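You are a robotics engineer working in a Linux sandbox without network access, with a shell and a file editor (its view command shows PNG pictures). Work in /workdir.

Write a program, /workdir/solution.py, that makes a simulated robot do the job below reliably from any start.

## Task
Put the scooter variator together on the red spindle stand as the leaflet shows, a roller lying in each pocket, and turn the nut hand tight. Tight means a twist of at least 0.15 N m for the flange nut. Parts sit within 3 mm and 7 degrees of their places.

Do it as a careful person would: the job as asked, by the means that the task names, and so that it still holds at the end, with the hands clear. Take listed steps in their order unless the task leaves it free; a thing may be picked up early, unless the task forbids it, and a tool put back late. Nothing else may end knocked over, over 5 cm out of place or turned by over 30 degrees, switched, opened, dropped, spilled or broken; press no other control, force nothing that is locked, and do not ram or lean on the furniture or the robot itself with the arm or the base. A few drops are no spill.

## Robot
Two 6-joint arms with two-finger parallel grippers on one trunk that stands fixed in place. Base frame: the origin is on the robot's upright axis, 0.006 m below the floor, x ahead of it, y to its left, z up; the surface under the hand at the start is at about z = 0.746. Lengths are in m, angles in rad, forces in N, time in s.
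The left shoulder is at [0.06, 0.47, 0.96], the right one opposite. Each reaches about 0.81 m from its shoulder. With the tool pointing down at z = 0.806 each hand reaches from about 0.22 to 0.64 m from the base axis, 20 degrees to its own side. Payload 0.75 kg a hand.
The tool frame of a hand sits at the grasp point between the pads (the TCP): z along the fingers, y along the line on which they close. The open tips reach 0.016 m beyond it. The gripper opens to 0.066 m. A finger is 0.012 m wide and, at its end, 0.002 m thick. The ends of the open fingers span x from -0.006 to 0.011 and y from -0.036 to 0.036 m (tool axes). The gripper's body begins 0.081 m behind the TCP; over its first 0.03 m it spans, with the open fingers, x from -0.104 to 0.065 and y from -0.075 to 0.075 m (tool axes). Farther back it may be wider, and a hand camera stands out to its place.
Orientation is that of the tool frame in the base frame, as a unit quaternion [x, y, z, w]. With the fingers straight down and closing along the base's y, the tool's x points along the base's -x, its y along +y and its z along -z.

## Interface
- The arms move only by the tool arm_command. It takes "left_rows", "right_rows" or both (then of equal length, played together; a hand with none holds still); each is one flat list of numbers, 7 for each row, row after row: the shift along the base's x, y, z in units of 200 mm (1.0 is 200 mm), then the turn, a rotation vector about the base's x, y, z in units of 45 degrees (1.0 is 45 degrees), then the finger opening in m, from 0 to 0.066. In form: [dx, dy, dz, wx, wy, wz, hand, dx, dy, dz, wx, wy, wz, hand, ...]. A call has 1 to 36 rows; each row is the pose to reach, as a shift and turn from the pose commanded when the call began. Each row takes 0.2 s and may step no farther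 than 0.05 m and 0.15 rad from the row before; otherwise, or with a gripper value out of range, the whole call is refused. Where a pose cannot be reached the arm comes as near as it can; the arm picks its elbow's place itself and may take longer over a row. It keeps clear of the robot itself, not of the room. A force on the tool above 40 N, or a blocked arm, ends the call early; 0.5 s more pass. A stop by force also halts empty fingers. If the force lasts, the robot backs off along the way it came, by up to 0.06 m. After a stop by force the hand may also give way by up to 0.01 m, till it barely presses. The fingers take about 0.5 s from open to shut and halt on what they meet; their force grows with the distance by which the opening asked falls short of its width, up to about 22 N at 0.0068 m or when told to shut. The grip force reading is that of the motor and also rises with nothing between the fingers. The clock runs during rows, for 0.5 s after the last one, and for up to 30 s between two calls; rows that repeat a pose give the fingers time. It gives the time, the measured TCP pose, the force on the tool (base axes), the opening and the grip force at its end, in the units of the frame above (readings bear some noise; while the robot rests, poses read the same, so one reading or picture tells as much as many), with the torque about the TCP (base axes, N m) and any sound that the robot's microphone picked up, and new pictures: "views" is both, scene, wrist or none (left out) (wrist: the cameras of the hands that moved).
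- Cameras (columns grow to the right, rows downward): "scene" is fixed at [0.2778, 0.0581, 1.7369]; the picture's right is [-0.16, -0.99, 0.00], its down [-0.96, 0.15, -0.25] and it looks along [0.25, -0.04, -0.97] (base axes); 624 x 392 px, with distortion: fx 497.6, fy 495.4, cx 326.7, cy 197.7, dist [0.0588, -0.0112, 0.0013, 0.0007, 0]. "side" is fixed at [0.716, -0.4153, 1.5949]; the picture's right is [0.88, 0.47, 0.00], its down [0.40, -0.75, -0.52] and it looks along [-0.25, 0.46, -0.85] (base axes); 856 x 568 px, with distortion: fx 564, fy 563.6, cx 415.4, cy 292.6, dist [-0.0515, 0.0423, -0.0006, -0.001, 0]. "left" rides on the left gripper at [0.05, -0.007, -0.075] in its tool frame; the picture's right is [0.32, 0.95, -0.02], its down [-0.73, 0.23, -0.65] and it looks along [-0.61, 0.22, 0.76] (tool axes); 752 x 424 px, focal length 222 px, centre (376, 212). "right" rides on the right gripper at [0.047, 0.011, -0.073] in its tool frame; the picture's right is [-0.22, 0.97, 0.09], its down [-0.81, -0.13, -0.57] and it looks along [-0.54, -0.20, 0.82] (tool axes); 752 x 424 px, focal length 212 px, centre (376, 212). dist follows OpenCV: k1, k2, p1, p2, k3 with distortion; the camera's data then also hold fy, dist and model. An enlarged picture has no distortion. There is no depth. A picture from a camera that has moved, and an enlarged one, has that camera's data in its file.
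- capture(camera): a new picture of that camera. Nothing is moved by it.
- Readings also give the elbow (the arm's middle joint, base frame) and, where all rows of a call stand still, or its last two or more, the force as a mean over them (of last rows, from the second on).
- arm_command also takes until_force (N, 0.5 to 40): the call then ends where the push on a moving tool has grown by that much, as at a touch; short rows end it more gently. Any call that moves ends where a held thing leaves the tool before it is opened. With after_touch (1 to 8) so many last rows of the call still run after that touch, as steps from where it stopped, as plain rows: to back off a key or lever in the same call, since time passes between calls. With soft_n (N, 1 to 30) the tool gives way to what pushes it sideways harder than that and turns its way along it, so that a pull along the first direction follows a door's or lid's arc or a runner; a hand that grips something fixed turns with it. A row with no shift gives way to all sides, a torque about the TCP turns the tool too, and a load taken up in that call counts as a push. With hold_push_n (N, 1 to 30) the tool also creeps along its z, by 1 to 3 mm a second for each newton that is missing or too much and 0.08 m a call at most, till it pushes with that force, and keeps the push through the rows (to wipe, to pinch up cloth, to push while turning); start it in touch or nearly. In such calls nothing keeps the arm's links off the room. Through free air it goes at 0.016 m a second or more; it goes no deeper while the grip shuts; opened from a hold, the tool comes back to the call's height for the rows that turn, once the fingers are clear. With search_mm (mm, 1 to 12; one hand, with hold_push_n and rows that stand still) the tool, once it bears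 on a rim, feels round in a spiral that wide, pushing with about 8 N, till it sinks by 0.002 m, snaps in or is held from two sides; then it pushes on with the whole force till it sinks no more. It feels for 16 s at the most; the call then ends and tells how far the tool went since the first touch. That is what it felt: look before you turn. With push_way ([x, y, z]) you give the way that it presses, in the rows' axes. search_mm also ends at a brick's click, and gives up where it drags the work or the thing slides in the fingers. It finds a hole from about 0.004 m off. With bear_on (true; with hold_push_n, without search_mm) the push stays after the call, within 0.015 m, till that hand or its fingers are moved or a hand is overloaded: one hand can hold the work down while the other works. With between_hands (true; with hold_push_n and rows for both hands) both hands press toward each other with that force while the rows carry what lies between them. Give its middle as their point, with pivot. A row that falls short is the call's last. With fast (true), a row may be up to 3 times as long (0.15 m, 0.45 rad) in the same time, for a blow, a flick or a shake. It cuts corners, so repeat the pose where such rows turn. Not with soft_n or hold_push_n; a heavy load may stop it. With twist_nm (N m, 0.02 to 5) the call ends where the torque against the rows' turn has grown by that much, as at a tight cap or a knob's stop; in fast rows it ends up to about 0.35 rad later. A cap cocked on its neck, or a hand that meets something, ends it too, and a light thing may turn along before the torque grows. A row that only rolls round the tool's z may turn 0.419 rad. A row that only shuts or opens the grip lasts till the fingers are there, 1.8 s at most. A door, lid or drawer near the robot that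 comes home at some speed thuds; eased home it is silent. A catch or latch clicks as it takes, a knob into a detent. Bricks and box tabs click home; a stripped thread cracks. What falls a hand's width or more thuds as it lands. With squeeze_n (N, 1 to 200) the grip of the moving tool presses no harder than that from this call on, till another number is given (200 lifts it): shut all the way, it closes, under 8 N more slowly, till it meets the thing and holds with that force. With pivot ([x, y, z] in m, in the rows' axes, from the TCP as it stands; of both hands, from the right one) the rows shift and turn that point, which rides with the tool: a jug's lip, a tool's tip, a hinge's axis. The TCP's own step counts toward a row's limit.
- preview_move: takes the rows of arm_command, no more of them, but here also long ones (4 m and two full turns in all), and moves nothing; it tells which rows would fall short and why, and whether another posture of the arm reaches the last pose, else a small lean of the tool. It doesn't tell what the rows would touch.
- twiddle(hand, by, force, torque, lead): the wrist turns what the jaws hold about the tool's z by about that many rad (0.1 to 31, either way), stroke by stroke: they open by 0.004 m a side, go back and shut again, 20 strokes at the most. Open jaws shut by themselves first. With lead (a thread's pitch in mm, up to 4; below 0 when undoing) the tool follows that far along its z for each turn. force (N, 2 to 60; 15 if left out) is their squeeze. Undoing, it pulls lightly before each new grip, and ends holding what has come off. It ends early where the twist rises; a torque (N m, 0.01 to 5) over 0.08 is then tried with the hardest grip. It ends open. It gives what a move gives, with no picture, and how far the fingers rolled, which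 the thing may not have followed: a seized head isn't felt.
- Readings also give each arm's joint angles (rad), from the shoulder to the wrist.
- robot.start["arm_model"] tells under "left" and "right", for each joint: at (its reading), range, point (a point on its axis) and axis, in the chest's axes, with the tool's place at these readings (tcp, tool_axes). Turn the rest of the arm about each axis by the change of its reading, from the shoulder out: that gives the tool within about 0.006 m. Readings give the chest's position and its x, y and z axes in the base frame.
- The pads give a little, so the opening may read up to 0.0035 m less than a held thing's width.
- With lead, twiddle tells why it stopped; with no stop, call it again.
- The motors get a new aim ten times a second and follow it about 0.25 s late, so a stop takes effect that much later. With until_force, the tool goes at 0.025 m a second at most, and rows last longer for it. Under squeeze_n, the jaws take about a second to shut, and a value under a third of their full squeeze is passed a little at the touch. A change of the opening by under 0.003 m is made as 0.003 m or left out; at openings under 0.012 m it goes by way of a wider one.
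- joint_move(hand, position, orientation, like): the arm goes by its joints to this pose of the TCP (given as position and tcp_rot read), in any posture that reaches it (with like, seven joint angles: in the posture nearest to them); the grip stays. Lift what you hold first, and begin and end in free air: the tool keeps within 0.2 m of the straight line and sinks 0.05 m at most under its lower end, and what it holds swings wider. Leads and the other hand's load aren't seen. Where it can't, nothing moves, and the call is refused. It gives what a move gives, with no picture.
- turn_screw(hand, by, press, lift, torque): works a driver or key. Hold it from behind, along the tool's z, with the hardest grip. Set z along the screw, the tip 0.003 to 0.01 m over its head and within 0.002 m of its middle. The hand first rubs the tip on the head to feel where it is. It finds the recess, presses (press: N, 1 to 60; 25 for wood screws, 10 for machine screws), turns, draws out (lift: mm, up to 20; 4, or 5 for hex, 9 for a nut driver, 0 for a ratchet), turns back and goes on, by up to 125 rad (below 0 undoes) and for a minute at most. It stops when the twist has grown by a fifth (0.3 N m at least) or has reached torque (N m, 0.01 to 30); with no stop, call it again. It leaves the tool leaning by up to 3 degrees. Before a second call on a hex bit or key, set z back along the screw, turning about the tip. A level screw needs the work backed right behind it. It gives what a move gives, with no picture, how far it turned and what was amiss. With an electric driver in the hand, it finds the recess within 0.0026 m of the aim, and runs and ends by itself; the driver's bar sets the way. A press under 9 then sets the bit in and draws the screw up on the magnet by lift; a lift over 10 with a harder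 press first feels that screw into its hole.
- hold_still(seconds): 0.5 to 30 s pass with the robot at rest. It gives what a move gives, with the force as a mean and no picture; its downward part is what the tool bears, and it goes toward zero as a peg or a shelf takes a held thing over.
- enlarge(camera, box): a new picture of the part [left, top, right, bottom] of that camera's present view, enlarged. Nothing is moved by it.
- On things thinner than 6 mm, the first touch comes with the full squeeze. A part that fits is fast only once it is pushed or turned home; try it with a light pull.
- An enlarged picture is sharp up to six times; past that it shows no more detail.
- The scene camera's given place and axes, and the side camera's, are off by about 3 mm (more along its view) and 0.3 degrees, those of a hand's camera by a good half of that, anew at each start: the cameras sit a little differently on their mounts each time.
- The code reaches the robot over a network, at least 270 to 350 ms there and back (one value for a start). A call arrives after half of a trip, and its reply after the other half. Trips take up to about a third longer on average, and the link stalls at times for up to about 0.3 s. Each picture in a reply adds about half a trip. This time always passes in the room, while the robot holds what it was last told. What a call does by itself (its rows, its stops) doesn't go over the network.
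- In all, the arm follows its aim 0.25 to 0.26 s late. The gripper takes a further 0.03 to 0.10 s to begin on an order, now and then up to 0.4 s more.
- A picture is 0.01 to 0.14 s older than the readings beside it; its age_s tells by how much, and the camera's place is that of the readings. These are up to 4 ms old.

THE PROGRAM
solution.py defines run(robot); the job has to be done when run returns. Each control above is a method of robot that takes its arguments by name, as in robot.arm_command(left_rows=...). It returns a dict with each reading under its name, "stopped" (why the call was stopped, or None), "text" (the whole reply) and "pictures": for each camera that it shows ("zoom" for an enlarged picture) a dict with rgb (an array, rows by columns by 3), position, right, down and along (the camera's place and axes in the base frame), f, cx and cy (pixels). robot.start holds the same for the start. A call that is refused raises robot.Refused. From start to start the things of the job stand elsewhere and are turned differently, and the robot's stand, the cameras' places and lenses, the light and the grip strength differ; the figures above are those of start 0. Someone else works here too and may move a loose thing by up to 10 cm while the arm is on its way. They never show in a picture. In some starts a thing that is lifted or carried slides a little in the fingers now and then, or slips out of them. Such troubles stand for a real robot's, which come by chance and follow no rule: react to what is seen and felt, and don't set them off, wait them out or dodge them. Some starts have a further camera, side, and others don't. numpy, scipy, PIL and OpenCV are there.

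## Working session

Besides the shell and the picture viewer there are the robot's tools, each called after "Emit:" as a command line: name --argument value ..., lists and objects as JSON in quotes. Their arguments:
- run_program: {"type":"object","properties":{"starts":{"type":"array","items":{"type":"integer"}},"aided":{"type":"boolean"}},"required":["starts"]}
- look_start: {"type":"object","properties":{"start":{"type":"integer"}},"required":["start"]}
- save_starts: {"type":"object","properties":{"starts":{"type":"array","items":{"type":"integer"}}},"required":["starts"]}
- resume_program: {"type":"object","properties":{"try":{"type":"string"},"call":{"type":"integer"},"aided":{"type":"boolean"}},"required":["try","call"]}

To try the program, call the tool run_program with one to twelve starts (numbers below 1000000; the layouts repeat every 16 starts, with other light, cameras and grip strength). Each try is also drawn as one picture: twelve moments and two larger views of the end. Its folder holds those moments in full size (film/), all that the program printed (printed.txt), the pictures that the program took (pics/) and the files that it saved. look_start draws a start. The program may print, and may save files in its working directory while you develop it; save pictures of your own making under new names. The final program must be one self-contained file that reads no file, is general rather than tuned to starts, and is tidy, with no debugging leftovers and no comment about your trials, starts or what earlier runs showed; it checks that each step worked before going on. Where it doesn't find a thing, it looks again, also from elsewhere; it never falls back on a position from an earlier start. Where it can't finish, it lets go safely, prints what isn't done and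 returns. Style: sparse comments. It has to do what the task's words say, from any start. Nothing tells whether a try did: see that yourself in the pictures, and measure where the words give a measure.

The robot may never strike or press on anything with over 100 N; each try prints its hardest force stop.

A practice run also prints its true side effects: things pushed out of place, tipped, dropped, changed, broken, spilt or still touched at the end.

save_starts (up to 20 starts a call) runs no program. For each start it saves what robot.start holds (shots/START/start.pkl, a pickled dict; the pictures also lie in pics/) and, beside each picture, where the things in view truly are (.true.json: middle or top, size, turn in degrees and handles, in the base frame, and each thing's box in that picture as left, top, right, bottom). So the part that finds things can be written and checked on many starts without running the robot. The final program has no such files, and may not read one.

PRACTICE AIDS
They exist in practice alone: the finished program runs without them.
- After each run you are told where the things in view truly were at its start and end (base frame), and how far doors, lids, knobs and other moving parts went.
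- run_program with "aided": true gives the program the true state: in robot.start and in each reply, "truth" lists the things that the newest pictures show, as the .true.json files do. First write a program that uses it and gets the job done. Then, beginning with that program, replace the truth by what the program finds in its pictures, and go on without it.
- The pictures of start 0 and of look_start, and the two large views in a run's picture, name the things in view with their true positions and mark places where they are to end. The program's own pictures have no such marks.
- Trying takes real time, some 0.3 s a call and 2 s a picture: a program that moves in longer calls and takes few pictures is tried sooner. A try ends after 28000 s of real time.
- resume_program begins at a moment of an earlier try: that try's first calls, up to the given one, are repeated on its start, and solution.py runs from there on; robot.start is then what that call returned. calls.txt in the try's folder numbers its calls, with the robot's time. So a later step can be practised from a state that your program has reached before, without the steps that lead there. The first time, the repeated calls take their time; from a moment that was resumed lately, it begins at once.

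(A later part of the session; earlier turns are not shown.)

```bash
cd /workdir && cat src/a_geom.py src/b_shape.py src/d_vision.py
```

```text
"""Builds the scooter variator on its stand, guided by edge models fitted to the cameras' pictures."""
from contextlib import suppress
from functools import partial
from itertools import product

import cv2
import numpy as np
from scipy.optimize import least_squares
from scipy.spatial import ConvexHull
from scipy.spatial.distance import cdist
from scipy.spatial.transform import Rotation

MM = 1e-3
DEG = np.pi / 180
EX, EY, EZ = np.eye(3)


# ---------------------------------------------------------------- geometry

def unit(v):
    return v / np.maximum(np.linalg.norm(v, axis=-1, keepdims=True), 1e-12)


def norm(v):
    return float(np.linalg.norm(v))


def rot(v):
    return cv2.Rodrigues(np.array(v, float))[0]


def rotvec(R):
    return Rotation.from_matrix(R).as_rotvec()


def pose(R=None, p=(0, 0, 0)):
    T = np.eye(4)
    if R is not None:
        T[:3, :3] = R
    T[:3, 3] = p
    return T


def inv(T):
    return pose(T[:3, :3].T, -T[:3, :3].T @ T[:3, 3])


def apply(T, X):
    return np.asarray(X) @ T[:3, :3].T + T[:3, 3]


def shifted(T, d):
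    return pose(T[:3, :3], T[:3, 3] + d)


def moved(T, step):
    return pose(rot(step[3:6]) @ T[:3, :3], T[:3, 3] + step[:3])


def gap(A, B):
    """The step (shift, turn) that takes pose A to pose B."""
    return np.r_[B[:3, 3] - A[:3, 3], rotvec(B[:3, :3] @ A[:3, :3].T)]


def spun(angle, z=0.0):
    return pose(rot(EZ * angle), EZ * z)


def angle_between(a, b):
    return float(np.arctan2(norm(np.cross(a, b)), np.dot(a, b)))


def turn_onto(a, b):
    return rot(unit(np.cross(a, b)) * angle_between(a, b))


def apart(a, b):
    """The distance of two points as seen from above."""
    return norm(a[:2] - b[:2])


def heading(v):
    return float(np.arctan2(v[1], v[0]))


def toward(angle):
    return np.array([np.cos(angle), np.sin(angle), 0.0])


def wrap(a, period=2 * np.pi):
    return (a + period / 2) % period - period / 2


# ---------------------------------------------------------------- edge models

class Shape:
    """A rigid thing as sampled edges and as bodies that hide edges. Built in mm, kept in m."""

    def __init__(self, scale, spacing):
        self.k, self.spacing = scale * MM, spacing
        self.points, self.tangents = np.zeros((0, 3)), np.zeros((0, 3))
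        self.lathes, self.limbs, self.hulls = [], [], []

    def add(self, points, tangents):
        self.points = np.vstack([self.points, points * self.k])
        self.tangents = np.vstack([self.tangents, tangents])
        self.centre = (self.points.min(0) + self.points.max(0)) / 2
        self.radius = float(np.linalg.norm(self.points - self.centre, axis=1).max())

    def line(self, corners, R=np.eye(3)):
        corners = np.array(corners, float) @ R.T
        for a, b in zip(corners, corners[1:]):
            n = max(1, round(norm(b - a) / self.spacing))
            self.add(a + np.outer((np.arange(n) + 0.5) / n, b - a), np.tile(unit(b - a), (n, 1)))

    def circle(self, r, z, keep=None):
        a = np.linspace(0, 2 * np.pi, max(36, round(2 * np.pi * r / self.spacing)), endpoint=False)
        points = np.c_[r * np.cos(a), r * np.sin(a), np.full(len(a), z)]
        kept = keep(points) if keep else slice(None)
        self.add(points[kept], np.c_[-np.sin(a), np.cos(a), 0 * a][kept])

    def lathe(self, profile, smooth=(), keep=None):
        """A body turned from a counter-clockwise (r, z) outline; corners listed in smooth show no edge."""
        p = np.array(profile, float)
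        side = unit(np.roll(p, -1, 0) - p)
        inward = np.c_[-side[:, 1], side[:, 0]]
        core = p + 0.1 * unit(inward + np.roll(inward, 1, 0))
        self.lathes.append((np.c_[core, np.roll(core, -1, 0)], keep))
        for i, ((r, z), (r1, z1)) in enumerate(zip(p, np.roll(p, -1, 0))):
            if r > 0 and i not in smooth:
                self.circle(r, z, keep)
            if r == r1 and z1 - z > 4:
                n = max(3, round((z1 - z) / min(self.spacing, 2)))
                self.limbs += [(r * self.k, (z + (z1 - z) * (j + 0.5) / n) * self.k) for j in range(n)]

    def solid(self, corners, R=np.eye(3), grow=-0.1):
        planes = np.unique(ConvexHull(np.array(corners, float) @ R.T).equations.round(7), axis=0)
        self.hulls.append(planes - [0, 0, 0, grow])

    def box(self, xs, ys, zs, R=np.eye(3), grow=-0.1):
        self.solid([(x, y, z) for x in xs for y in ys for z in zs], R, grow)

    def hides(self, X, eye):
        """Which of the points X this shape hides from the eye (both in its own frame)."""
        X, D = X / self.k, (eye - X) / self.k
        hidden = np.zeros(len(X), bool)
        with np.errstate(all='ignore'):
            for planes in self.hulls:
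                height, rate = X @ planes[:, :3].T + planes[:, 3], D @ planes[:, :3].T
                t = -height / rate
                first = np.where(rate < 0, t, 0).max(1)
                hidden |= np.maximum(first, 0) < np.minimum(np.where(rate >= 0, t, 1).min(1), 1)
            xx, xd, dd = [(a[:, :2] * b[:, :2]).sum(1)[:, None] for a, b in ((X, X), (X, D), (D, D))]
            for cones, keep in self.lathes:
                r0, z0, r1, z1 = cones.T
                dz = np.where(np.abs(z1 - z0) < 0.01, 0.01, z1 - z0)
                u0, u1 = (X[:, 2:] - z0) / dz, D[:, 2:] / dz
                m0, m1 = r0 + (r1 - r0) * u0, (r1 - r0) * u1
                a, b, c = dd - m1 * m1, xd - m0 * m1, xx - m0 * m0
                root = np.sqrt(b * b - a * c)
                for t in ((-b - root) / a, (-b + root) / a):
                    u = u0 + u1 * t
                    i, j = np.nonzero((t > 0) & (t < 1) & (u >= 0) & (u <= 1))
                    hidden[i[keep(X[i] + D[i] * t[i, j, None])] if keep else i] = True
        return hidden

    def edges(self, eye):
        """Points and tangents of the edges and outlines that show from the eye (own frame)."""
        X, D = self.points, self.tangents
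        away = np.hypot(eye[0], eye[1])
        limbs = np.array([limb for limb in self.limbs if 1.1 * limb[0] < away])
        if len(limbs):
            r, z = limbs.T
            for sign in (-1, 1):
                a = heading(eye) + sign * np.arccos(r / away)
                X = np.vstack([X, np.c_[r * np.cos(a), r * np.sin(a), z]])
                D = np.vstack([D, np.tile(EZ, (len(r), 1))])
        shown = ~self.hides(X, eye) & (np.abs((unit(eye - X) * D).sum(1)) < 0.97)
        return X[shown], D[shown]

    def distance(self, X):
        """A lower bound of how far the points keep from this shape's solids."""
        return min((X / self.k @ planes[:, :3].T + planes[:, 3]).max(1).min() for planes in self.hulls) * self.k


class Group:
    """Several shapes, each with its pose, seen as one. Veils hide edges but show none."""

    def __init__(self, members, veils=()):
        self.members, self.veils = members, list(veils)
        shape, T = members[0]
        self.centre, self.radius = apply(T, shape.centre), shape.radius

    def hides(self, X, eye, but=None):
        hidden = np.zeros(len(X), bool)
        for i, (shape, T) in enumerate(self.members + self.veils):
            if i != but:
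                hidden[~hidden] = shape.hides(apply(inv(T), X[~hidden]), apply(inv(T), eye))
        return hidden

    def edges(self, eye):
        found = []
        for i, (shape, T) in enumerate(self.members):
            X, D = shape.edges(apply(inv(T), eye))
            X, D = apply(T, X), D @ T[:3, :3].T
            shown = ~self.hides(X, eye, i)
            found.append((X[shown], D[shown]))
        return tuple(map(np.vstack, zip(*found)))


# ---------------------------------------------------------------- pictures

SPREADS = (12, 10, 8, 8, 6, 5, 4, 3, 3, 2, 2, 1.5, 1.5, 1.5)


class View:
    """A pinhole picture; its camera pose T may be given in any frame."""

    BINS = 12

    def __init__(self, picture, T=None):
        self.rgb = np.ascontiguousarray(picture['rgb'])
        self.h, self.w = self.rgb.shape[:2]
        self.f, self.c = picture['f'], np.array([picture['cx'], picture['cy']]) - 0.5
        self.T = camera_pose(picture) if T is None else T
        self.blockers = []
        self._tensor, self._maps = None, {}

    @property
    def eye(self):
        return self.T[:3, 3]

    def project(self, X):
        Y = (np.asarray(X) - self.eye) @ self.T[:3, :3]
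        return self.f * Y[..., :2] / np.maximum(Y[..., 2:], 1e-4) + self.c

    def depth(self, X):
        return (np.asarray(X) - self.eye) @ self.T[:3, 2]

    def ray(self, uv):
        return self.T[:3, :3] @ np.r_[(np.asarray(uv) - self.c) / self.f, 1]

    def on_level(self, uv, z):
        ray = self.ray(uv)
        return self.eye + ray * (z - self.eye[2]) / ray[2]

    def apart(self, a, b):
        """The distance of two points across the line of sight."""
        return norm(self.project(a) - self.project(b)) * max(self.depth(a), self.depth(b)) / self.f

    def inside(self, uv, margin=3):
        return (uv.min(-1) > margin) & (uv[..., 0] < self.w - 1 - margin) & (uv[..., 1] < self.h - 1 - margin)

    def clear(self, X):
        free = self.depth(X) > 0.01
        for shape, T in self.blockers:
            free[free] = ~shape.hides(apply(inv(T), X[free]), apply(inv(T), self.eye))
        return free

    def shown(self, shape, T, margin=3):
        X, D = shape.edges(apply(inv(T), self.eye))
        W = apply(T, X)
        ok = self.inside(self.project(W), margin)
        ok[ok] = self.clear(W[ok])
        return X[ok], D[ok]

    def outline(self, X, D, T):
        W = apply(T, X)
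        uv = self.project(W)
        t = unit(self.project(W + 1e-5 * D @ T[:3, :3].T) - uv)
        return W, uv, np.c_[-t[:, 1], t[:, 0]]

    @property
    def tensor(self):
        """Colour structure tensor, in units of the faintest edge that stands out of the grain."""
        if self._tensor is None:
            img = cv2.GaussianBlur(np.sqrt(self.rgb.astype(np.float32) + 8), (0, 0), 1.0)
            gx, gy = cv2.Scharr(img, -1, 1, 0, scale=1 / 32), cv2.Scharr(img, -1, 0, 1, scale=1 / 32)
            total = np.ones((1, 3), np.float32)
            J = cv2.merge([cv2.transform(a * b, total) for a, b in ((gx, gx), (gx, gy), (gy, gy))])
            grain = np.sqrt(np.median(J[::4, ::4, 0] + J[::4, ::4, 2]))
            self._tensor = J / np.float32(np.hypot(2.2 * grain, 0.07) ** 2)
        return self._tensor

    def nearest_edges(self, uv, normal, spread):
        """For each point, the offset along its normal to the likeliest edge, and how clear that edge is."""
        reach = int(2.5 * spread) + 2
        steps = np.arange(-reach, reach + 1, dtype=np.float32)
        n = normal.astype(np.float32)
        nx, ny = n[:, :1], n[:, 1:]
        at = uv.astype(np.float32)
        J = cv2.remap(self.tensor, at[:, :1] + nx * steps, at[:, 1:] + ny * steps, cv2.INTER_LINEAR)
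        across = J[..., 0] * nx * nx + 2 * J[..., 1] * nx * ny + J[..., 2] * ny * ny
        along = J[..., 0] + J[..., 2] - across
        r = np.sqrt(np.maximum(across, 0))
        before, mid, after = r[:, :-2], r[:, 1:-1], r[:, 2:]
        peak = (mid > before) & (mid >= after) & (mid > 0.7) & (across > 4 * along)[:, 1:-1]
        offset = steps[1:-1] + peak * (after - before) / np.maximum(2 * (2 * mid - before - after), 1e-6)
        clarity = peak * mid * mid / (mid * mid + 1)
        best = np.argmax(clarity * mid ** 0.2 * np.exp(-0.5 * (offset / spread) ** 2), axis=1)
        rows = np.arange(len(uv))
        return offset[rows, best], clarity[rows, best]

    def edge_maps(self, cell):
        """Per edge direction, a map (one value for each cell of pixels) of nearness to such an edge."""
        if cell not in self._maps:
            a, b, c = cv2.split(self.tensor)
            size = np.sqrt(cv2.magnitude(a - c, 2 * b))
            y, x = np.nonzero(size[1:-1, 1:-1] > 0.9)
            y, x = y + 1, x + 1
            angle, s = 0.5 * np.arctan2(2 * b[y, x], a[y, x] - c[y, x]), size[y, x]
            dx, dy = np.rint(np.cos(angle)).astype(int), np.rint(np.sin(angle)).astype(int)
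            ridge = (s >= size[y + dy, x + dx]) & (s >= size[y - dy, x - dx])
            y, x, angle, s = y[ridge], x[ridge], angle[ridge], s[ridge]
            maps = np.zeros((self.BINS, self.h // cell + 1, self.w // cell + 1), np.float32)
            where = angle / np.pi * self.BINS
            for step in (-1, 0, 1):
                k = np.rint(where).astype(int) + step
                value = s * s / (s * s + 2) * np.clip(1.75 - 1.25 * np.abs(k - where), 0, 1)
                np.maximum.at(maps, (k % self.BINS, y // cell, x // cell), value)
            for m in maps:
                near = cv2.dilate(m, np.ones((3, 3), np.uint8))
                m[:] = np.maximum(m, np.maximum(0.75 * near, 0.3 * cv2.dilate(near, np.ones((3, 3), np.uint8))))
            self._maps[cell] = maps - 0.5 * maps.mean(0)
        return self._maps[cell]

    def slide(self, uv, normal, reach, cell):
        """How well an outline matches at each shift of up to reach cells."""
        maps = self.edge_maps(cell)
        bins = np.rint(np.arctan2(normal[:, 1], normal[:, 0]) / np.pi * self.BINS).astype(int) % self.BINS
        size = 2 * reach + 1
        total = np.zeros((size, size), np.float32)
        H, W = maps.shape[1:]
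        for k, (x, y) in zip(bins.tolist(), (np.floor((uv + 0.5) / cell).astype(int) - reach).tolist()):
            x0, y0, x1, y1 = max(x, 0), max(y, 0), min(x + size, W), min(y + size, H)
            if x0 < x1 and y0 < y1:
                total[y0 - y:y1 - y, x0 - x:x1 - x] += maps[k, y0:y1, x0:x1]
        return total / max(len(uv), 1)

    def colours(self, X):
        uv = self.project(X)
        ok = self.inside(uv)
        ok[ok] = self.clear(X[ok])
        x, y = np.rint(uv[ok]).astype(int).T
        return self.rgb[y, x].astype(float)


def camera_pose(picture):
    axes = np.array([picture['right'], picture['down'], picture['along']], float).T
    return pose(Rotation.from_matrix(axes).as_matrix(), picture['position'])


def enlarge(robot, camera, whole, centre, radius):
    """The enlarged picture round a ball, for a camera whose whole view is given."""
    half = np.clip(radius * whole.f / max(whole.depth(centre), 0.02), whole.h / 12, whole.h / 2)
    half = np.array([half * whole.w / whole.h, half])
    middle = np.clip(whole.project(centre), half, [whole.w, whole.h] - half)
    box = np.rint([*(middle - half), *(middle + half)]).astype(int).tolist()
    return robot.enlarge(camera=camera, box=box)['pictures']['zoom']


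def search(view, shape, guesses, reach, count=3):
    """The best matches as (score, pose) when each guessed pose is slid across the picture by up to reach."""
    found = []
    for T in guesses:
        centre = apply(T, shape.centre)
        depth = view.depth(centre)
        if depth < 0.02:
            continue
        px = view.f / depth
        cell = int(np.clip(round(shape.radius * px / 18), 2, 6))
        X, D = view.shown(shape, T, -reach * px)
        if len(X) < 12:
            continue
        _, uv, normal = view.outline(X, D, T)
        pick = np.unique(uv // (2 * cell) @ [1, 4096], return_index=True)[1]
        pick = np.sort(pick)[np.linspace(0, len(pick) - 1, min(len(pick), 160)).astype(int)]
        cells = int(min(reach * px, view.w) / cell) + 1
        score = view.slide(uv[pick], normal[pick], cells, cell)
        for _ in range(count):
            y, x = np.unravel_index(np.argmax(score), score.shape)
            ray = view.ray(view.project(centre) + (np.array([x, y]) - cells) * cell)
            found.append((float(score[y, x]), shifted(T, view.eye + ray * depth - centre)))
            score[max(y - 2, 0):y + 3, max(x - 2, 0):x + 3] = -1
    return sorted(found, key=lambda item: -item[0])


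class Fit:
    """A pose and how well its edges agree with the picture."""

    def __init__(self, T):
        self.T = T
        self.count, self.share = 0, 0.0   # edge points that show, and their share of all
        self.score = self.closure = 0.0   # mean agreement, overall and on the outline's weakest side
        self.support = -np.inf            # pixels of edge that agree, less those that do not

    @property
    def quality(self):
        return self.score + self.closure

    def judge(self, view, X, D):
        """From close by, an edge that is missing where the picture is blank white counts for little."""
        _, uv, normal = view.outline(X, D, self.T)
        agree, depth = edge_terms(view, X, D, self.T, 1.5)[3], max(view.depth(self.T[:3, 3]), 0.02)
        blur = MM * view.f / depth
        length = 2.5 * blur / np.exp(-0.5 * cdist(uv, uv, 'sqeuclidean') / blur ** 2).sum(1)
        blank = cv2.remap(view.rgb, np.float32(uv)[:, None], None, cv2.INTER_LINEAR)[:, 0].min(1) > 240
        heed = length * np.where(blank & (agree < 0.2) & (depth < 0.22), 0.2, 1)
        sides = np.array([toward(a * DEG)[:2] for a in range(0, 360, 30)]).T
        out = uv @ sides
        weight = heed[:, None] * (normal @ sides) ** 4 * (out - out.min(0)) ** 2 + 1e-9
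        self.count, self.score = len(X), float(heed @ agree / heed.sum())
        self.closure, self.support = float((agree @ weight / weight.sum(0)).min()), float(length @ (agree - 0.3))


def stiffness(shift, turn, R=np.eye(3)):
    """Information matrix of a pose known to these spreads along and about the axes R."""
    B = np.kron(np.eye(2), R)
    return B @ np.diag(1 / np.r_[np.broadcast_to(shift, 3), np.broadcast_to(turn, 3)] ** 2) @ B.T


def edge_terms(view, X, D, T, spread):
    """Rows (Jacobian, offset, weight, agreement) that pull the model's edges onto the picture's."""
    W, uv, normal = view.outline(X, D, T)
    offset, clarity = view.nearest_edges(uv, normal, spread)
    slope = np.c_[normal * view.f, -((uv - view.c) * normal).sum(1)] / view.depth(W)[:, None]
    slope = slope @ view.T[:3, :3].T
    weight = clarity / (1 + (offset / (0.6 * spread)) ** 2) ** 2
    return np.c_[slope, np.cross(W - T[:3, 3], slope)], offset, weight, clarity * np.exp(-0.5 * (offset / 1.2) ** 2)


def refine(view, shape, T, prior, about=None):
    """Fits the pose to the picture's edges, tied to the pose about by the information matrix prior."""
    about = T if about is None else about
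    for i, spread in enumerate(SPREADS):
        if i % 5 == 0:
            X, D = view.shown(shape, T)
            if len(X) < 8:
                return Fit(T)
        J, offset, weight, _ = edge_terms(view, X, D, T, spread)
        weight = weight / (0.8 * spread) ** 2
        T = moved(T, np.linalg.solve(J.T @ (J * weight[:, None]) + prior, J.T @ (weight * offset) + prior @ gap(T, about)))
    fit = Fit(T)
    fit.judge(view, X, D)
    fit.share = len(X) / max(len(shape.edges(apply(inv(T), view.eye))[0]), 1)
    return fit


def locate(view, shape, guesses, reach, prior, tries=4, plausible=lambda fit: True):
    """The best plausible fit within reach of any of the guessed poses."""
    fits = [refine(view, shape, T, prior) for _, T in search(view, shape, guesses, reach, 2)[:tries]]
    return max(filter(plausible, fits), key=lambda fit: fit.support, default=Fit(guesses[0]))
```

```bash
cd /workdir && cat src/g_survey.py exp/off.py exp/dbg.py exp/ed.py; cat sb.sh tr.sh
```

```text
# ---------------------------------------------------------------- finding things

def redness(colours):
    """A measure that tells the stand's red from wood in warm or cold light."""
    r, g, b = np.moveaxis(colours.astype(float), -1, 0)
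    return (r - g - np.maximum(g - b, 0)) / (r + g + b + 30)


def red_patches(view, level):
    """Middles of the red patches within reach on a level, those most like the stand's base in area first."""
    red, found = redness(cv2.GaussianBlur(view.rgb, (0, 0), 1)), []
    for least in (0.07, 0.11, 0.18):
        for outline in cv2.findContours(np.uint8(red > least), cv2.RETR_EXTERNAL, cv2.CHAIN_APPROX_SIMPLE)[0]:
            corners = cv2.convexHull(outline)[:, 0]
            if cv2.contourArea(corners) > 200 and all(view.ray(uv)[2] < -0.2 for uv in corners):
                m = cv2.moments(np.float32([view.on_level(uv, level)[:2] / MM for uv in corners]))
                found.append((abs(np.log(m['m00'] / 120 ** 2)), np.r_[np.array([m['m10'], m['m01']]) / m['m00'] * MM, level]))
    points = [point for _, point in sorted(found, key=lambda item: item[0]) if point[0] < 0.75]
    return [p for i, p in enumerate(points) if all(apart(p, other) > 0.02 for other in points[:i])]


def upright(up):
    """The turn that points a part's direction up."""
    return rot(EX * np.pi) if up[2] < -0.999 else turn_onto(up, EZ)


def resting_turns(kind):
    """The ways in which a part may be turned: lying flat, and leaning across an edge."""
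    flat = [rot(EZ * a * DEG) for a in SPINS[kind]]
    leans = {'sheave': (9, 18, 30), 'plate': (9, 20, 35), 'spacer': (20, 35), 'nut': (20, 35), 'piece': (25,),
             'boss': (20, 70), 'roller': (65,)}[kind]
    leaning = [rot(toward(a * DEG) * lean * DEG) @ R for lean in leans
               for a in range(0, 360, 15 if kind in ROUND else 45) for R in flat]
    ups = [up for up in RESTS[kind] if up[2] < 1] + [unit(np.array([0, y, 1])) for y in (-2, 2) if kind == 'piece']
    flat += [rot(EZ * a * DEG) @ upright(up) for up in ups for a in range(0, 180 if kind in ROUND else 360, 12)]
    return flat, leaning


def busy_spots(view, level, radius):
    """Points on a level round which sharp edges run in several directions, the busiest first."""
    size = radius * view.f / view.depth(view.on_level((view.w / 2, view.h / 2), level)) / 4
    strength = view.tensor[..., :1] + view.tensor[..., 2:]
    small = cv2.resize(view.tensor * strength / (strength ** 2 + 4), None, fx=0.25, fy=0.25, interpolation=cv2.INTER_AREA)
    a, b, c = cv2.split(cv2.GaussianBlur(small, (0, 0), 0.65 * size, borderType=cv2.BORDER_CONSTANT))
    busy = (a + c - cv2.magnitude(a - c, 2 * b)) / 2
    y, x = np.nonzero((busy == cv2.dilate(busy, np.ones((5, 5), np.uint8))) & (busy > np.percentile(busy, 30) + 0.08 / size))
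    points = [view.on_level((4 * x[i] + 1.5, 4 * y[i] + 1.5), level) for i in np.argsort(-busy[y, x])]
    return [point for point in points if view.clear(point[None])[0]]


def coloured_like(kind, colours):
    """Which of the colours such a part may have."""
    r, g, b = colours.T
    top = colours.max(1)
    tint = 1 - colours.min(1) / (top + 1)
    if kind == 'roller':
        return (b > 1.3 * r + 8) & (b > 1.1 * g)
    if kind == 'plate':
        return ((b < 0.78 * g) | (top > 240)) & (g > 0.66 * r) & (r > 0.85 * g)
    if kind in ('boss', 'nut'):
        return (top < 150) & (tint * top < 0.28 * top + 8)
    return (tint < 0.38) & (top > {'piece': 130, 'spacer': 90, 'sheave': 30}[kind])


def colour_share(view, kind, X):
    colours = view.colours(X)
    return coloured_like(kind, colours).mean() if len(colours) else 0.0


def washed_out(view, point):
    """Whether the picture is mostly blank white round a point, so that a white part there lacks its outline."""
    colours = view.colours(point + 0.02 * np.array([toward(a * DEG) for a in range(0, 360, 15)]))
    return bool((colours[:, 1] > 248).sum() > 12)


def full_blue(view):
    """The mask of the rollers' blue, without its dim reflections."""
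    colours = cv2.blur(view.rgb, (3, 3)).reshape(-1, 3).astype(float)
    depth = (colours[:, 2] - colours[:, 0]) * coloured_like('roller', colours)
    return (depth > 0.5 * np.percentile(np.r_[depth[depth > 60], 100], 70)).reshape(view.h, view.w)


def body_points(shape):
    rng = np.random.default_rng(0)
    return (rng.choice(shape.points, 400) + 4 * rng.choice(shape.points, 400)) / 5


def recognise(view, kind, shape, point, floor, reach):
    """The fit of a part that rests on a floor, or a board's height above it, near the line of sight to a point."""
    def resting(R):
        height = -((shape.points - shape.centre) @ R[2]).min()
        return pose(R, view.on_level(view.project(point), floor + 0.006 + height) - R @ shape.centre)

    def plausible(fit):
        foot = apply(fit.T, shape.points)[:, 2].min() - floor
        return fit.share > 0.45 and -0.014 < foot < 0.024 and colour_share(view, kind, apply(fit.T, body)) > least

    def best(turns, give):
        return locate(view, shape, list(map(resting, turns)), reach, stiffness(0.006, [give, give, 10 * DEG]), 6, plausible)

    body, least = body_points(shape), 0.2 if kind in ('roller', 'plate') else 0.5   # brass ends; mirrored light
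    if colour_share(view, kind, point + (body - shape.centre) * (1 + reach / shape.radius / 2)) < least / 5:
        return Fit(None)
    flat_turns, leaning_turns = resting_turns(kind)
    flat = best(flat_turns, 0.3 * DEG)
    if flat.quality > 1.45:
        return flat
    leaning = best(leaning_turns, 8 * DEG)
    return leaning if leaning.support > 1.12 * flat.support else flat


def silhouette(view, X, margin):
    """The mask of the points' hull in the picture, grown by a margin (m)."""
    mask = np.zeros((view.h, view.w), np.uint8)
    hull = cv2.convexHull(np.rint(view.project(X)).astype(np.int32))
    cv2.fillConvexPoly(mask, hull, 1)
    cv2.polylines(mask, [hull], True, 1, int(2 * margin * view.f / view.depth(X[0])) + 1)
    return mask > 0
import glob,pickle,sys,json,os
exec(''.join(open(f).read() for f in sorted(glob.glob('/workdir/src/*.py'))))
np.set_printoptions(precision=2,suppress=True,linewidth=200)
def trace(*a):pass
class Fake:
    def __init__(s,n):s.start=pickle.load(open('/workdir/shots/%d/start.pkl'%n,'rb'))
def loadpic(f):
    p=json.load(open(f+'.json'));p['rgb']=cv2.imread(f+'.png')[...,::-1];return p
NAMES={'drive boss':'boss','sliding sheave':'sheave','blue roller':'roller','ramp plate':'plate','slide piece':'piece','spacer':'spacer','flange nut':'nut'}
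def tiles(d):
    D=pickle.load(open(d+'/tiles.pkl','rb'));V=[]
    for t in D['tiles']:
        v=View(dict(rgb=cv2.imdecode(t['png'],1),f=t['f'],cx=t['c'][0]+.5,cy=t['c'][1]+.5),t['T']);v.blockers=[(finger_shape(t['opening'],.7),t['tool'])];v.side=t['side'];V.append(v)
    return D,V
import io,subprocess
def state(pattern):
    class Un(pickle.Unpickler):
        def persistent_load(s,n):return None if n=='robot' else globals()[n]
    job,pics=Un(open(sorted(glob.glob(pattern))[-1],'rb')).load();job.rescale(job.scale);return job
def view_of(arm,run,call,opening=WIDE):
    f=subprocess.check_output(['python3','/workdir/picof.py',run,str(call)],cwd='/workdir').decode().strip()
    p=loadpic('/workdir/'+f[:-4]);q=arm.chain.solve(camera_pose(p)@inv(arm.given_mount));arm.q=q
    v=View(p,arm.T@arm.mount);v.blockers=[(finger_shape(opening,.7),arm.T)];return v
import re
_M={}
def picfile(d,call):
    if d not in _M:
        z=sorted(glob.glob(d+'/pics/*_zoom.png'),key=lambda f:int(f.split('/')[-1].split('_')[0]))
        _M[d]=dict(zip([int(l.split()[0]) for l in open(d+'/calls.txt') if l.split()[-1]=='enlarge'],z))
    return _M[d][call]
def at(d,call,opening=WIDE):
    fs=sorted(glob.glob(d+'/state_*'));f=([f for f in fs if int(f.split('state_')[1][:4])<=call] or fs[:1])[-1];job=state(f)
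    p=loadpic(picfile(d,call)[:-4]);C=camera_pose(p)
    j0={s:json.load(open(d+'/pics/000_%s.json'%s)) for s in('left','right')}
    side=p.get('camera') or p.get('of')
    def odd(a):
        T=C@inv(a.given_mount);return abs(wrap(heading(-T[:3,0])-a.bearing(T[:3,3])))
    arm=next(a for a in job.arms if a.side==side) if side in('left','right') else min(job.arms,key=odd)
    arm.q=arm.chain.solve(C@inv(arm.given_mount));v=View(p,arm.T@arm.mount);v.blockers=[(finger_shape(opening,.7),arm.T)]
    return job,arm,v
def vec(s):return np.array(s.split(),float)


# ---------------------------------------------------------------- development only
import pickle,time,traceback,os,resource,io,base64,zlib
np.set_printoptions(precision=1,suppress=True,linewidth=200)
TR=open('trace.txt','w');NP=[0];NC=[0];JOB=[None];QUIET=[0];SET=[]
def trace(*a):
    if a==(None,):return
    if a[0]=='SETBACK':SET.append('%d:%s'%(NC[0],a[1][:60]))
    print('%d'%NC[0],*[('%.4g'%x if isinstance(x,float) else x) for x in a],file=TR,flush=True)
def overlay(view,items,text):
    im=np.ascontiguousarray(view.rgb[...,::-1])
    for S,T in items:
        if T is None:continue
        X,D=view.shown(S,T)
        if not len(X):continue
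        _,uv,n=view.outline(X,D,T);off,cl=view.nearest_edges(uv,n,1.5)
        for u,o,c in zip(uv,off,cl):cv2.circle(im,tuple(np.rint(u*16).astype(int).tolist()),16,(0,255,0) if c>.3 and abs(o)<1.5 else (0,0,255),-1,cv2.LINE_AA,4)
    NP[0]+=1;text='%d %s'%(NC[0],text)
    cv2.putText(im,text,(5,24),0,.8,(0,0,0),5);cv2.putText(im,text,(5,24),0,.8,(0,255,255),2)
    cv2.imwrite('o%04d_%03d.jpg'%(NC[0],NP[0]),im,[cv2.IMWRITE_JPEG_QUALITY,80])
def kind_of(S):return next((k for k,v in JOB[0].shapes.items() if v is S),'group')
_locate=locate;_recognise=recognise;_note_part=Bench.note_part;_scan=Bench.scan;_init=Job.__init__
def locate(view,shape,guesses,*a,**k):
    f=_locate(view,shape,guesses,*a,**k)
    if not QUIET[0]:
        g=gap(guesses[len(guesses)//2],f.T)
        trace('  locate',kind_of(shape),'%.2f %.2f'%(f.score,f.closure),f.count,f.T[:3,3]*1e3,'d',g[:3]*1e3,g[3:]/DEG)
        overlay(view,[(shape,f.T)],'%s %.2f'%(kind_of(shape),f.score))
    return f
def recognise(view,kind,shape,*a):
    QUIET[0]+=1;f=_recognise(view,kind,shape,*a);QUIET[0]-=1
    if not QUIET[0]:
        trace('  recognise',kind,'%.2f %.2f'%(f.score,f.closure),f.count,*([] if f.T is None else [f.T[:3,3]*1e3,angle_between(f.T[:3,2],EZ)/DEG]))
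        overlay(view,[(shape,f.T)],'%s %.2f'%(kind,f.score))
    return f
def scan(*a):
    QUIET[0]+=1
    try:return _scan(*a)
    finally:QUIET[0]-=1
def init(self,r):JOB[0]=self;_init(self,r)
Bench.scan=scan;Job.__init__=init
class Spy:
    def __init__(s,r):s.r=r;s.start=r.start;s.Refused=r.Refused;s.time=0
    def __getattr__(s,n):
        def call(**k):
            try:r=getattr(s.r,n)(**k)
            except s.Refused as e:trace('REFUSED',n,e);raise
            if NC[0]==2000:NC[0]+=1;raise Defeat('the cap on calls is reached')
            NC[0]+=1;s.time=r.get('time',s.time)
            extra=[l for l in r['text'].split('\n') if not l.startswith(('time','left_','right_','chest','left joints','right joints','truth'))]
            if extra and n not in('enlarge','capture'):trace('   >',n,' | '.join(extra)[:400])
            return r
        return call
class Pk(pickle.Pickler):
    def persistent_id(s,o):
        if isinstance(o,Spy):return 'robot'
        if isinstance(o,type) and globals().get(o.__name__) is o and o in(Job,Arm,Chain,Part):return o.__name__
def save(job,name):
    shapes,job.shapes=job.shapes,None
    pics={s:{k:v for k,v in job.robot.start['pictures'][s].items() if k!='rgb'} for s in('left','right')}
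    for a in job.arms:a.reply={k:v for k,v in a.reply.items() if k!='pictures'}
    Pk(open('state_%04d_%s.pkl'%(NC[0],name),'wb'),2).dump((job,pics));job.shapes=shapes
def load(robot,blob):
    class Un(pickle.Unpickler):
        def persistent_load(s,n):return robot if n=='robot' else globals()[n]
    job,pics=Un(io.BytesIO(zlib.decompress(base64.b64decode(blob)))).load();job.rescale(job.scale)
    robot.start=dict(robot.start);robot.start['pictures']={s:dict(v,rgb=np.zeros((424,752,3),np.uint8)) for s,v in pics.items()}
    return job
_run=run
def run(robot):
    t0=time.time();robot=Spy(robot)
    try:
        if 'STATE' in globals():
            NC[0]=CALL;job=JOB[0]=load(robot,STATE)
            if 'rest' in globals():rest(job)
            else:
                Job.wake=Job.get_bearings=lambda s:None
                try:job.work()
                finally:job.withdraw()
        else:_run(robot)
        save(JOB[0],'end')
    except Exception:
        trace(traceback.format_exc());print(traceback.format_exc().strip().split('\n')[-1][-150:])
    print('calls %d sim %.0f real %.0f cpu %.0f'%(NC[0],robot.time,time.time()-t0,time.process_time()),len(SET),'setbacks')
def sub(f,a,b):
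    f='/workdir/'+f;s=open(f).read();assert s.count(a)==1,(f,s.count(a),a);open(f,'w').write(s.replace(a,b))
def between(f,a,b,new):
    f='/workdir/'+f;s=open(f).read();i=s.index(a);j=s.index(b,i+1) if b else len(s);open(f,'w').write(s[:i]+new+s[j:])
#!/bin/bash
for d in /workdir/runs/$1_start*; do echo -n "${d##*start}: "; grep SETBACK $d/trace.txt | sed -e 's/ SETBACK /:/' -e 's/stopped in row [0-9]* ([a-z]* hand): //' -e 's/; the commanded.*//' -e 's/the //g' -e 's/ is not where it was/ gone/' -e 's/ does not sit in its place/ unseated/' -e 's/held thing left tool/SLIP/' -e 's/grip missed/missed/' -e 's/ does not go in/ stuck/' | cut -c1-40 | tr '\n' ',' ; echo; done
#!/bin/bash
# tr.sh run_start from to [width]
awk -v a=$2 -v b=$3 '$1>=a && $1<=b' /workdir/runs/${1/_/_start}/trace.txt | sed 's/  */ /g' | cut -c1-${4:-125}
```

```bash
cd /workdir && cat src/i_job.py
```

```text
# ---------------------------------------------------------------- the job

ROLL = 2.7   # the wrist's turn to either side for a stroke on the nut


class Job(Bench):
    def __init__(self, robot):
        super().__init__(robot)
        self.target = self.held = self.lost_at = None
        self.tried = []

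    # ------------------------------------------------------------ choosing a grip

    def grips(self, kind):
        """Ways to pinch a part: closing axis, width and whether the part can be put in when held so."""
        if kind == 'roller':
            return [(EZ, 14, True), (-EZ, 14, True)] + [(toward(a * DEG), 18, False) for a in range(0, 360, 30)]
        if kind == 'piece':
            return [(sign * axis, width, axis is EY) for axis, width in ((EY, 19), (EX, 11), (EZ, 16)) for sign in (1, -1)]
        angles = {'nut': range(0, 360, 60), 'sheave': range(30, 360, 60)}.get(kind, range(0, 360, 15))
        return [(toward(a * DEG), WIDTH[kind], True) for a in angles]

    def strain(self, arm, T, roll=0.0):
        """How awkward a tool pose is for the arm."""
        turn, slack = wrap(heading(-T[:3, 0]) - arm.bearing(T[:3, 3])), arm.slack(T)
        return 0.05 * abs(turn - roll) + 10 * max(0, 0.022 - slack) + 10 * (abs(turn) > 2.8 or slack < 0.012)

    def best_seat(self, arm, kind, hold):
        rise, roll = EZ * (ENTRIES[kind][0] + 10) * self.k, ROLL * (kind == 'nut')
        return min(((self.strain(arm, shifted(self.axle @ seat @ inv(hold), rise), roll), seat)
                    for seat in self.seats(kind)), key=lambda option: option[0])

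    def obstacles(self, but):
        things = [('stand', self.stand)] + [(p.kind, p.T) for p in self.loose + self.fitted if p is not but]
        return np.vstack([PLINTH] + [apply(T, self.shapes[kind].points[::3]) for kind, T in things])

    def crowding(self, T, hand, obstacles):
        """What the hand lacks of a safe distance from the table and from other things."""
        low = apply(T, HAND_CORNERS)[:, 2].min() - self.table
        return max(0, 0.004 - hand.distance(apply(inv(T), obstacles))) + 5 * max(0, 0.018 - low)

    def put_downs(self, kind, hold):
        """Ways to put a part so held on a level: cost, the tool's pose and the pose in which the part comes to rest."""
        def grounded(R):
            return pose(R, -R @ shape.centre * [1, 1, 0] - EZ * (shape.points @ R[2]).min())

        shape, ways = self.shapes[kind], []
        ups = [rot(EZ * a * DEG) @ up for up in RESTS[kind] for a in range(0, 360, 60 if kind == 'nut' and up[0] else 360)]
        for up in (up for up in ups if hold[2, :3] @ up < 0):
            R, amiss = upright(up), angle_between(up, ups[0])
            for lean in range(-ROCK[kind], ROCK[kind] + 1, 6):
                T = grounded(R @ rot(hold[1, :3] * lean * DEG)) @ inv(hold)
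                if T[2, 2] < -0.5 and apply(T, HAND_CORNERS)[:, 2].min() > 0.018:
                    ways.append((2 * amiss + 0.03 * abs(lean), T, grounded(R)))
        return ways

    def plan_grasp(self, arm, part, limit=8.0):
        """The tool's pose for a grasp, the width there, and whether the part can go straight to its seat."""
        def surcharge(T, width, direct):
            if not arm.reaches(T):
                return np.inf
            hold = self.levelled(kind, inv(T) @ part.T)
            if direct:
                sequel = min(self.best_seat(arm, kind, hold)[0], 2)
            else:
                sequel = 0.5 * min((way[0] for way in self.put_downs(kind, hold)), default=np.inf)
            return sequel + 150 * self.crowding(T, hands[width], obstacles)

        kind, centre, options = part.kind, self.middle(part), []
        pinch = apply(part.T, np.array(PINCH[kind]) * self.k) + 1.5 * MM * EZ * (kind == 'roller')
        top = part.T[:3, :3] @ RESTS[kind][0]
        skews = (0, -15, 15) if apart(centre, arm.chain.shoulder) > 0.66 else (0,)
        for (axis, width, fitting), skew in product(self.grips(kind), skews):
            y = rot(EZ * skew * DEG) @ part.T[:3, :3] @ axis
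            for tilt in np.arange(-57, 58, 3) * DEG if abs(y[2]) < 0.6 else ():
                z = rot(y * tilt) @ unit(y * y[2] - EZ)
                R = np.c_[np.cross(y, z), y, z]
                T = pose(R, pinch + y * ((centre - pinch) @ y) - R @ (TIP * [kind != 'nut', 1, 1]))
                lean = abs(np.arcsin(z @ part.T[:3, 2])) if kind == 'roller' else angle_between(z, -top)
                direct = fitting and not skew and lean <= LEAN[kind] * DEG
                cost = (lean if direct else 1.6 + 0.2 * lean + 0.2 * (not fitting)) + 0.3 * angle_between(z, -EZ)
                cost += self.strain(arm, T) + 0.04 * abs(skew) + 0.3 * sum((y @ before) ** 8 for before in self.tried)
                by_flange = kind == 'nut' and lean > 55 * DEG
                options.append((cost, T, (25 if by_flange else width) * self.k, direct))
        hands = {width: hand_shape(width + 0.01) for width in {option[2] for option in options}}
        obstacles = self.obstacles(part)
        T, width, direct = cheapest(options, surcharge, kind, limit)
        trace('grasp', kind, angle_between(T[:3, 2], -EZ) / DEG, arm.joints_for(T), direct, self.crowding(T, hands[width], obstacles))
        return T, width, direct

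    def stranded(self, arm, part):
        """Whether a part lies on its side so that the arm has no grasp with which to set it upright."""
        with suppress(Trouble):
            if abs(part.T[2, :3] @ RESTS[part.kind][0]) < 0.5:
                self.plan_grasp(arm, part, 2.9)
            return False
        return True

    def levelled(self, kind, hold):
        """A roller counts as turned about its axis so that the fingers come from its top."""
        return hold @ spun(heading(-hold[2, :3])) if kind == 'roller' else hold

    # ------------------------------------------------------------ picking

    def pick(self, arm, part):
        """Takes hold of a part. Tells whether it can go to its seat as it is held."""
        T = self.plan_grasp(arm, part)[0]
        arm.swing(arm.within_reach(shifted(T, -T[:3, 2] * 0.045 + 0.04 * EZ), 0.012))
        arm.line(shifted(T, -T[:3, 2] * 0.035))
        self.spot(arm, part)
        again, width, direct = self.plan_grasp(arm, part)
        if norm(gap(T, again)[3:]) > 0.4:
            arm.line(shifted(T, -T[:3, 2] * 0.08))
            arm.swing(shifted(again, -again[:3, 2] * 0.08))
        T, arm.order = again, width + 0.01
        self.tried.append(T[:3, 1])
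        arm.line(shifted(T, -T[:3, 2] * 0.016), 0.006)
        arm.settle(shifted(T, -T[:3, 2] * 0.016), 2 * MM, 4 * MM, 2 * DEG, 6)
        arm.line(shifted(T, -T[:3, 2] * 0.001), 0.004)
        self.pinch(arm, part, T, width, 0.003 if direct else 0.007)
        self.tried.pop()
        self.loose.remove(part)
        if self.entered(part.kind, part.T) is None:
            away = EZ * 2 if apart(self.middle(part), self.stand[:3, 3]) < 0.06 else EZ - arm.T[:3, 2]
            arm.line(shifted(arm.T, away * 0.012), 0.005)
            self.check_hold(arm, part)
        return direct

    def pinch(self, arm, part, T, width, excess=0.003):
        arm.settle(T, (0.6 if part.kind == 'nut' else 1.2) * MM, 1.2 * MM, 1.2 * DEG, 8)
        if norm(gap(arm.T, T)[:3]) > 0.006:
            raise Trouble(f'the fingers do not get round the {part.kind}')
        part.hold = inv(arm.T) @ part.T
        arm.jaws(0)
        trace('shut', arm.opening * 1e3, width * 1e3, arm.reply[arm.side + '_grip_force'], gap(T, arm.T)[:3] * 1e3, arm.reply[arm.side + '_force'])
        if not -0.003 < arm.opening - width < excess:
            raise Trouble(f'the grip missed the {part.kind}')
        self.held, arm.grip = part, arm.opening

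    def check_hold(self, arm, part):
        shape, before = self.shapes[part.kind], part.hold
        view = self.past_stand(arm.look(apply(arm.T @ before, shape.centre), shape.radius * 0.85 + 0.008))
        guesses = [arm.T @ pose(rot(EY * a * DEG), TIP) @ pose(None, -TIP) @ before for a in (-12, -6, 0, 6, 12)]
        fit = locate(view, shape, guesses, 0.006, stiffness(0.002, [3 * DEG, 10 * DEG, 5 * DEG], arm.T[:3, :3]))
        if fit.score > 0.45 and fit.count > 40:
            hold = inv(arm.T) @ fit.T
            if part.kind in ROUND:
                hold[:3, :3] = turn_onto(before[:3, 2], hold[:3, 2]) @ before[:3, :3]
            trace('hold change', gap(before, hold)[:3] * 1e3, gap(before, hold)[3:] / DEG)
            part.hold = hold
        part.hold = self.levelled(part.kind, part.hold)

    def carry(self, arm, part, T):
        """Takes the held part to a tool pose, no higher than the things on the way call for."""
        shape, obstacles = self.shapes[part.kind], self.obstacles(part)
        hang = max(A[2, 3] - apply(A @ part.hold, shape.points)[:, 2].min() for A in (arm.T, T))
        unknown = 0.06 if any(self.missing(kind) for kind in ('boss',) + LARGE if kind != part.kind) else 0.025
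        short = shifted(T, np.r_[unit(arm.T[:2, 3] - T[:2, 3]) * (0.09 + shape.radius), 0])
        for stop in (short, T)[apart(arm.T[:3, 3], T[:3, 3]) < 0.11 + shape.radius:]:
            way = np.linspace(arm.T[:2, 3], stop[:2, 3], 20)
            near = cdist(obstacles[:, :2], way).min(1) < shape.radius + 0.025
            height = obstacles[near, 2].max(initial=self.table + unknown) + hang + 0.015
            if stop is short:
                stop[2, 3] = height
            self.travel(arm, arm.within_reach(stop, 0.012), height - self.table, 0.018)

    def set_down(self, arm, part, room=0.04):
        """Puts the held part on the table within easy reach, as nearly upright as the grip allows."""
        def surcharge(T, rest):
            if not arm.reaches(T):
                return np.inf
            return 150 * self.crowding(T, hand, obstacles) + 1.5 * self.stranded(arm, Part(part.kind, rest))

        radius, ways = self.shapes[part.kind].radius, self.put_downs(part.kind, part.hold)
        obstacles, hand, options = self.obstacles(part), hand_shape(arm.opening + 0.012), []
        for x, y in product((0.33, 0.3), (0.15, 0.19, 0.23, 0.28)):
            spot = np.array([x - radius, arm.sign * y, self.table])
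            cramped = 20 * max(0, radius + room - cdist(obstacles[:, :2], [spot[:2]]).min())
            for (cost, *poses), yaw in product(ways, range(0, 360, 15)):
                T, rest = pose(rot(EZ * yaw * DEG), spot) @ poses
                options.append((cost + cramped + self.strain(arm, T), T, rest))
        T, rest = cheapest(options, surcharge, 'table')
        trace('set down', angle_between(T[:3, 2], -EZ) / DEG, arm.joints_for(T), rest[2, :3], rest[:3, 3] * 1e3, self.crowding(T, hand, obstacles))
        self.carry(arm, part, shifted(T, 0.018 * EZ))
        self.press(arm, T, 0)
        part.T, part.quality, self.held = rest, SURE, None
        self.loose.append(part)
        arm.jaws(arm.opening + 0.012)
        arm.line(shifted(arm.T, 0.02 * EZ - arm.T[:3, 2] * 0.03), 0.006)

    # ------------------------------------------------------------ placing

    def press(self, arm, T, push=0.007):
        """Lowers the tool to a pose, aiming by up to push beyond it if it is held up. Returns the height that remains."""
        high, goal, extra = arm.T[2, 3] - T[2, 3], 0.0, 0.0
        while high > 0.0008 and extra <= push:
            goal = max(high - 0.008, 0) if not extra else max(high - 0.003, 0) - extra
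            arm.line(shifted(T, EZ * goal), 0.003, learn=False)
            before, high = high, arm.T[2, 3] - T[2, 3]
            trace('press', goal * 1e3, gap(T, arm.T) * 1e3, arm.reply[arm.side + '_force'], arm.opening)
            extra = extra + 0.003 if before - high < 0.0015 else 0.0
        if goal < 0:
            arm.relax()
        return high

    def poised(self, part, rise):
        """The tool's pose that has the held part so high above its seat."""
        return self.axle @ shifted(part.seat, EZ * rise * self.k) @ inv(part.hold)

    def rise(self, arm, part):
        return (arm.T[2, 3] - self.poised(part, 0)[2, 3]) / self.k

    def insert(self, arm, part, entry, end):
        """Lines the held part up just above an entry and lowers it through."""
        for attempt in range(4):
            if attempt or self.rise(arm, part) > entry + 8 and part.kind == 'piece':
                arm.line(self.poised(part, entry + 5), 0.004)
            self.check_hold(arm, part)
            self.check_stand(arm, (self.shapes[part.kind], arm.T @ part.hold), doubt=(1 if part.kind in LARGE else 3) * MM)
            aside = toward(attempt * 2.6) * 0.8 * MM * (attempt > 1)
            height = entry + 3 if attempt else min(entry + 3, self.rise(arm, part) + 1)
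            arm.settle(shifted(self.poised(part, height), aside), 0.5 * MM, 1.8 * MM)
            trace('entry', entry, gap(self.poised(part, height), arm.T) * 1e3, arm.reply[arm.side + '_force'])
            if self.press(arm, shifted(self.poised(part, end), aside)) < 2 * MM:
                return
            self.check_hold(arm, part)
            if self.rise(arm, part) < end + 2:
                return
        raise Trouble(f'the {part.kind} does not go in')

    def place(self, arm, part):
        kind, entries, before = part.kind, ENTRIES[part.kind], len(self.fitted)
        part.seat = self.entered(kind, part.T)
        if part.seat is None:
            part.seat = self.best_seat(arm, kind, part.hold)[1]
            self.carry(arm, part, self.poised(part, entries[0] + 12))
        ends = [rise + 3 for rise in entries[1:]] + [{'roller': 5, 'nut': 7}.get(kind, 0)]
        for entry, end in zip(entries, ends):
            if not end or self.rise(arm, part) > end + 1:
                self.insert(arm, part, entry, end)
        if kind == 'nut':
            self.tighten(arm, part)
        self.let_go(arm)
        self.take_stock(arm, kind)
        if len(self.fitted) <= before:
            raise Trouble(f'the {kind} does not sit in its place')

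    def let_go(self, arm):
        self.held = None
        arm.jaws(arm.opening + 0.008)
        arm.line(arm.within_reach(shifted(arm.T, EZ * 0.028), 0.008), 0.005)

    def tighten(self, arm, part):
        """Screws the held nut down, stroke by stroke, until it stands up to the twist."""
        for _ in range(14):
            arm.line(shifted(arm.T, -EZ * max(0.0015, (self.rise(arm, part) - 4) * self.k)), learn=False)
            try:
                arm.roll(max(arm.q[5] + ROLL - 0.2, 0), PITCH, twist_nm=0.08)
                trace('stroke', self.rise(arm, part), arm.twist, arm.reply[arm.side + '_force'])
            except Stopped as stop:
                if 'torque' not in str(stop):
                    raise
                self.tight = self.pull_tight(arm)
                if self.tight:
                    return
            self.regrip(arm, part)
        raise Trouble('the nut does not get tight')

    def pull_tight(self, arm):
        twists = []
        while len(twists) < 16 and arm.q[5] > -ROLL - 0.2 and arm.opening < arm.grip + MM:
            arm.roll(0.06)
            twists.append(arm.twist)
            if len(twists) >= 3 and not 0.1 < np.mean(twists[-3:]) < 0.3:
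                break
        trace('twists', np.round(twists, 2).tolist(), arm.opening, arm.grip)
        return len(twists) >= 3 and np.mean(twists[-3:]) > 0.22

    def regrip(self, arm, part):
        """Opens, turns the wrist back and takes the nut by its flats again."""
        shape, T = self.shapes['nut'], arm.T @ part.hold
        arm.jaws(0.03)
        arm.roll(arm.q[5] - ROLL + 0.15)
        view = self.past_stand(arm.look(apply(T, shape.centre), 0.02))
        guesses = [pose(rot(EZ * a * DEG), T[:3, 3]) for a in range(0, 60, 10)]
        self.note_part(arm, part, locate(view, shape, guesses, 0.006, stiffness(0.003, [DEG, DEG, 8 * DEG])))
        self.note_stand(pose(self.axle[:3, :3], np.r_[part.T[:2, 3], self.stand[2, 3]]))
        yaw = heading(-arm.T[:3, 0]) - 0.2
        R = attitude(yaw + wrap(heading(part.T[:3, 1]) - yaw, 60 * DEG))
        part.T = pose(rot(EZ * heading(part.T[:3, 0])), part.T[:3, 3])
        self.pinch(arm, part, pose(R, part.T[:3, 3] + EZ * (PINCH['nut'][2] * self.k + TIP[2])), WIDTH['nut'] * self.k)

    # ------------------------------------------------------------ the course of the work

    def wake(self):
        for arm in self.arms:
            self.park(arm)
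        for arm in self.arms:
            for bearing in (30, 45, 15):
                arm.jaws(0.035)
                if arm.find_mount():
                    break
                self.overlook(self.switch(arm), self.tiles(arm, [bearing], [0.4])[0], 1)
        self.find_stand(self.arm)

    def get_bearings(self):
        """Calibrates each arm on the stand and looks its side of the table over."""
        while len(self.calibrated) < len(self.arms):
            self.fetch_stand()
            arm = self.switch(next(arm for arm in [self.arm] + self.arms if arm not in self.calibrated))
            for distance, turn, tilt in ((0.16, 0, 0), (0.1, -110, 0), (0.1, 110, 0), (0.12, 0, 25), (0.085, 0, 0)):
                self.sight_stand(arm, distance, turn * DEG, tilt * DEG)
                self.expect_stand_at_hand()
            for point in self.tiles(arm, (42, 17), (0.35, 0.47, 0.59, 0.71)):
                self.survey(arm, point)
            self.calibrated.append(arm)
        self.plan_tour(np.array([0.55, 0.2 * self.arm.sign]))

    def expect_stand_at_hand(self):
        if apart(self.stand[:3, 3], WORK_PLACE) > 0.035:
            raise Trouble('the stand has been moved')

    def build(self, count):
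        """Fits parts in the leaflet's order until so many are in place."""
        while len(self.fitted) < count:
            self.fetch_stand()
            part = self.find(self.undone()[0])
            trace('=====', part.kind, part.quality)
            arm = self.arm_for(self.middle(part))
            if self.witness is not arm:
                self.visit_stand(arm)
                self.expect_stand_at_hand()
            self.target = part
            self.take(arm, part)
            self.place(arm, part)
            self.target, self.tried = None, []

    def take(self, arm, part):
        """Gets a grip with which the part can be fitted, putting it down and taking it anew if need be."""
        for _ in range(6):
            self.inspect(arm, part)
            if self.pick(arm, part):
                return
            self.set_down(arm, part)
        raise Trouble(f'the {part.kind} cannot be got into a fitting grip')

    def free_hand(self):
        """Puts down what the working hand holds, or leaves it on its way to the seat, and draws back."""
        arm, part = self.arm, self.held
        arm.trim, arm.adrift = np.zeros(6), True
        if part and arm.holding and self.entered(part.kind, arm.T @ part.hold) is None:
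            self.check_hold(arm, part)
            self.set_down(arm, part, 0.12)
        else:
            if self.target in self.loose:
                self.loose.remove(self.target)
                self.lost_at = self.middle(self.target) if self.target.quality >= SURE else None
            elif self.target:
                self.lost_at = arm.T[:3, 3]
            self.target = None
            self.let_go(arm)
        self.target = None

    def recover(self):
        """After a setback, sees anew how things stand."""
        self.free_hand()
        kind = self.undone()[0]
        self.take_stock(self.arm, kind)
        if self.lost_at is not None and self.missing(kind):
            self.plan_tour(self.lost_at)
            self.survey(self.arm, np.r_[self.lost_at[:2], self.table], 0.12)
        self.lost_at = None

    def persist(self, step, remedy, tries):
        for attempt in range(tries):
            self.attempt = attempt
            try:
                if attempt:
                    remedy()
                return step()
            except (Trouble, self.robot.Refused, np.linalg.LinAlgError) as trouble:
                setback = str(trouble)
                trace('SETBACK', setback)
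        raise Defeat(setback)

    def work(self):
        self.persist(self.wake, self.free_hand, 4)
        self.persist(self.get_bearings, self.free_hand, 6)
        for count in range(sum(COUNTS.values())):
            trace(save(self, str(count)))
            self.persist(partial(self.build, count + 1), self.recover, 14)

    def withdraw(self):
        """Lets go safely and takes the hands away."""
        for step in [self.free_hand] * bool(self.undone()) + [lambda: self.park(self.arm)]:
            with suppress(Defeat):
                self.persist(step, lambda: self.let_go(self.arm), 3)


def run(robot):
    job = Job(robot)
    try:
        job.work()
        print('The variator is together and its nut is tight.')
    except Defeat as reason:
        print(f'Stopped, because {reason}. Not done: {", ".join(job.undone())}.')
    finally:
        job.withdraw()
```

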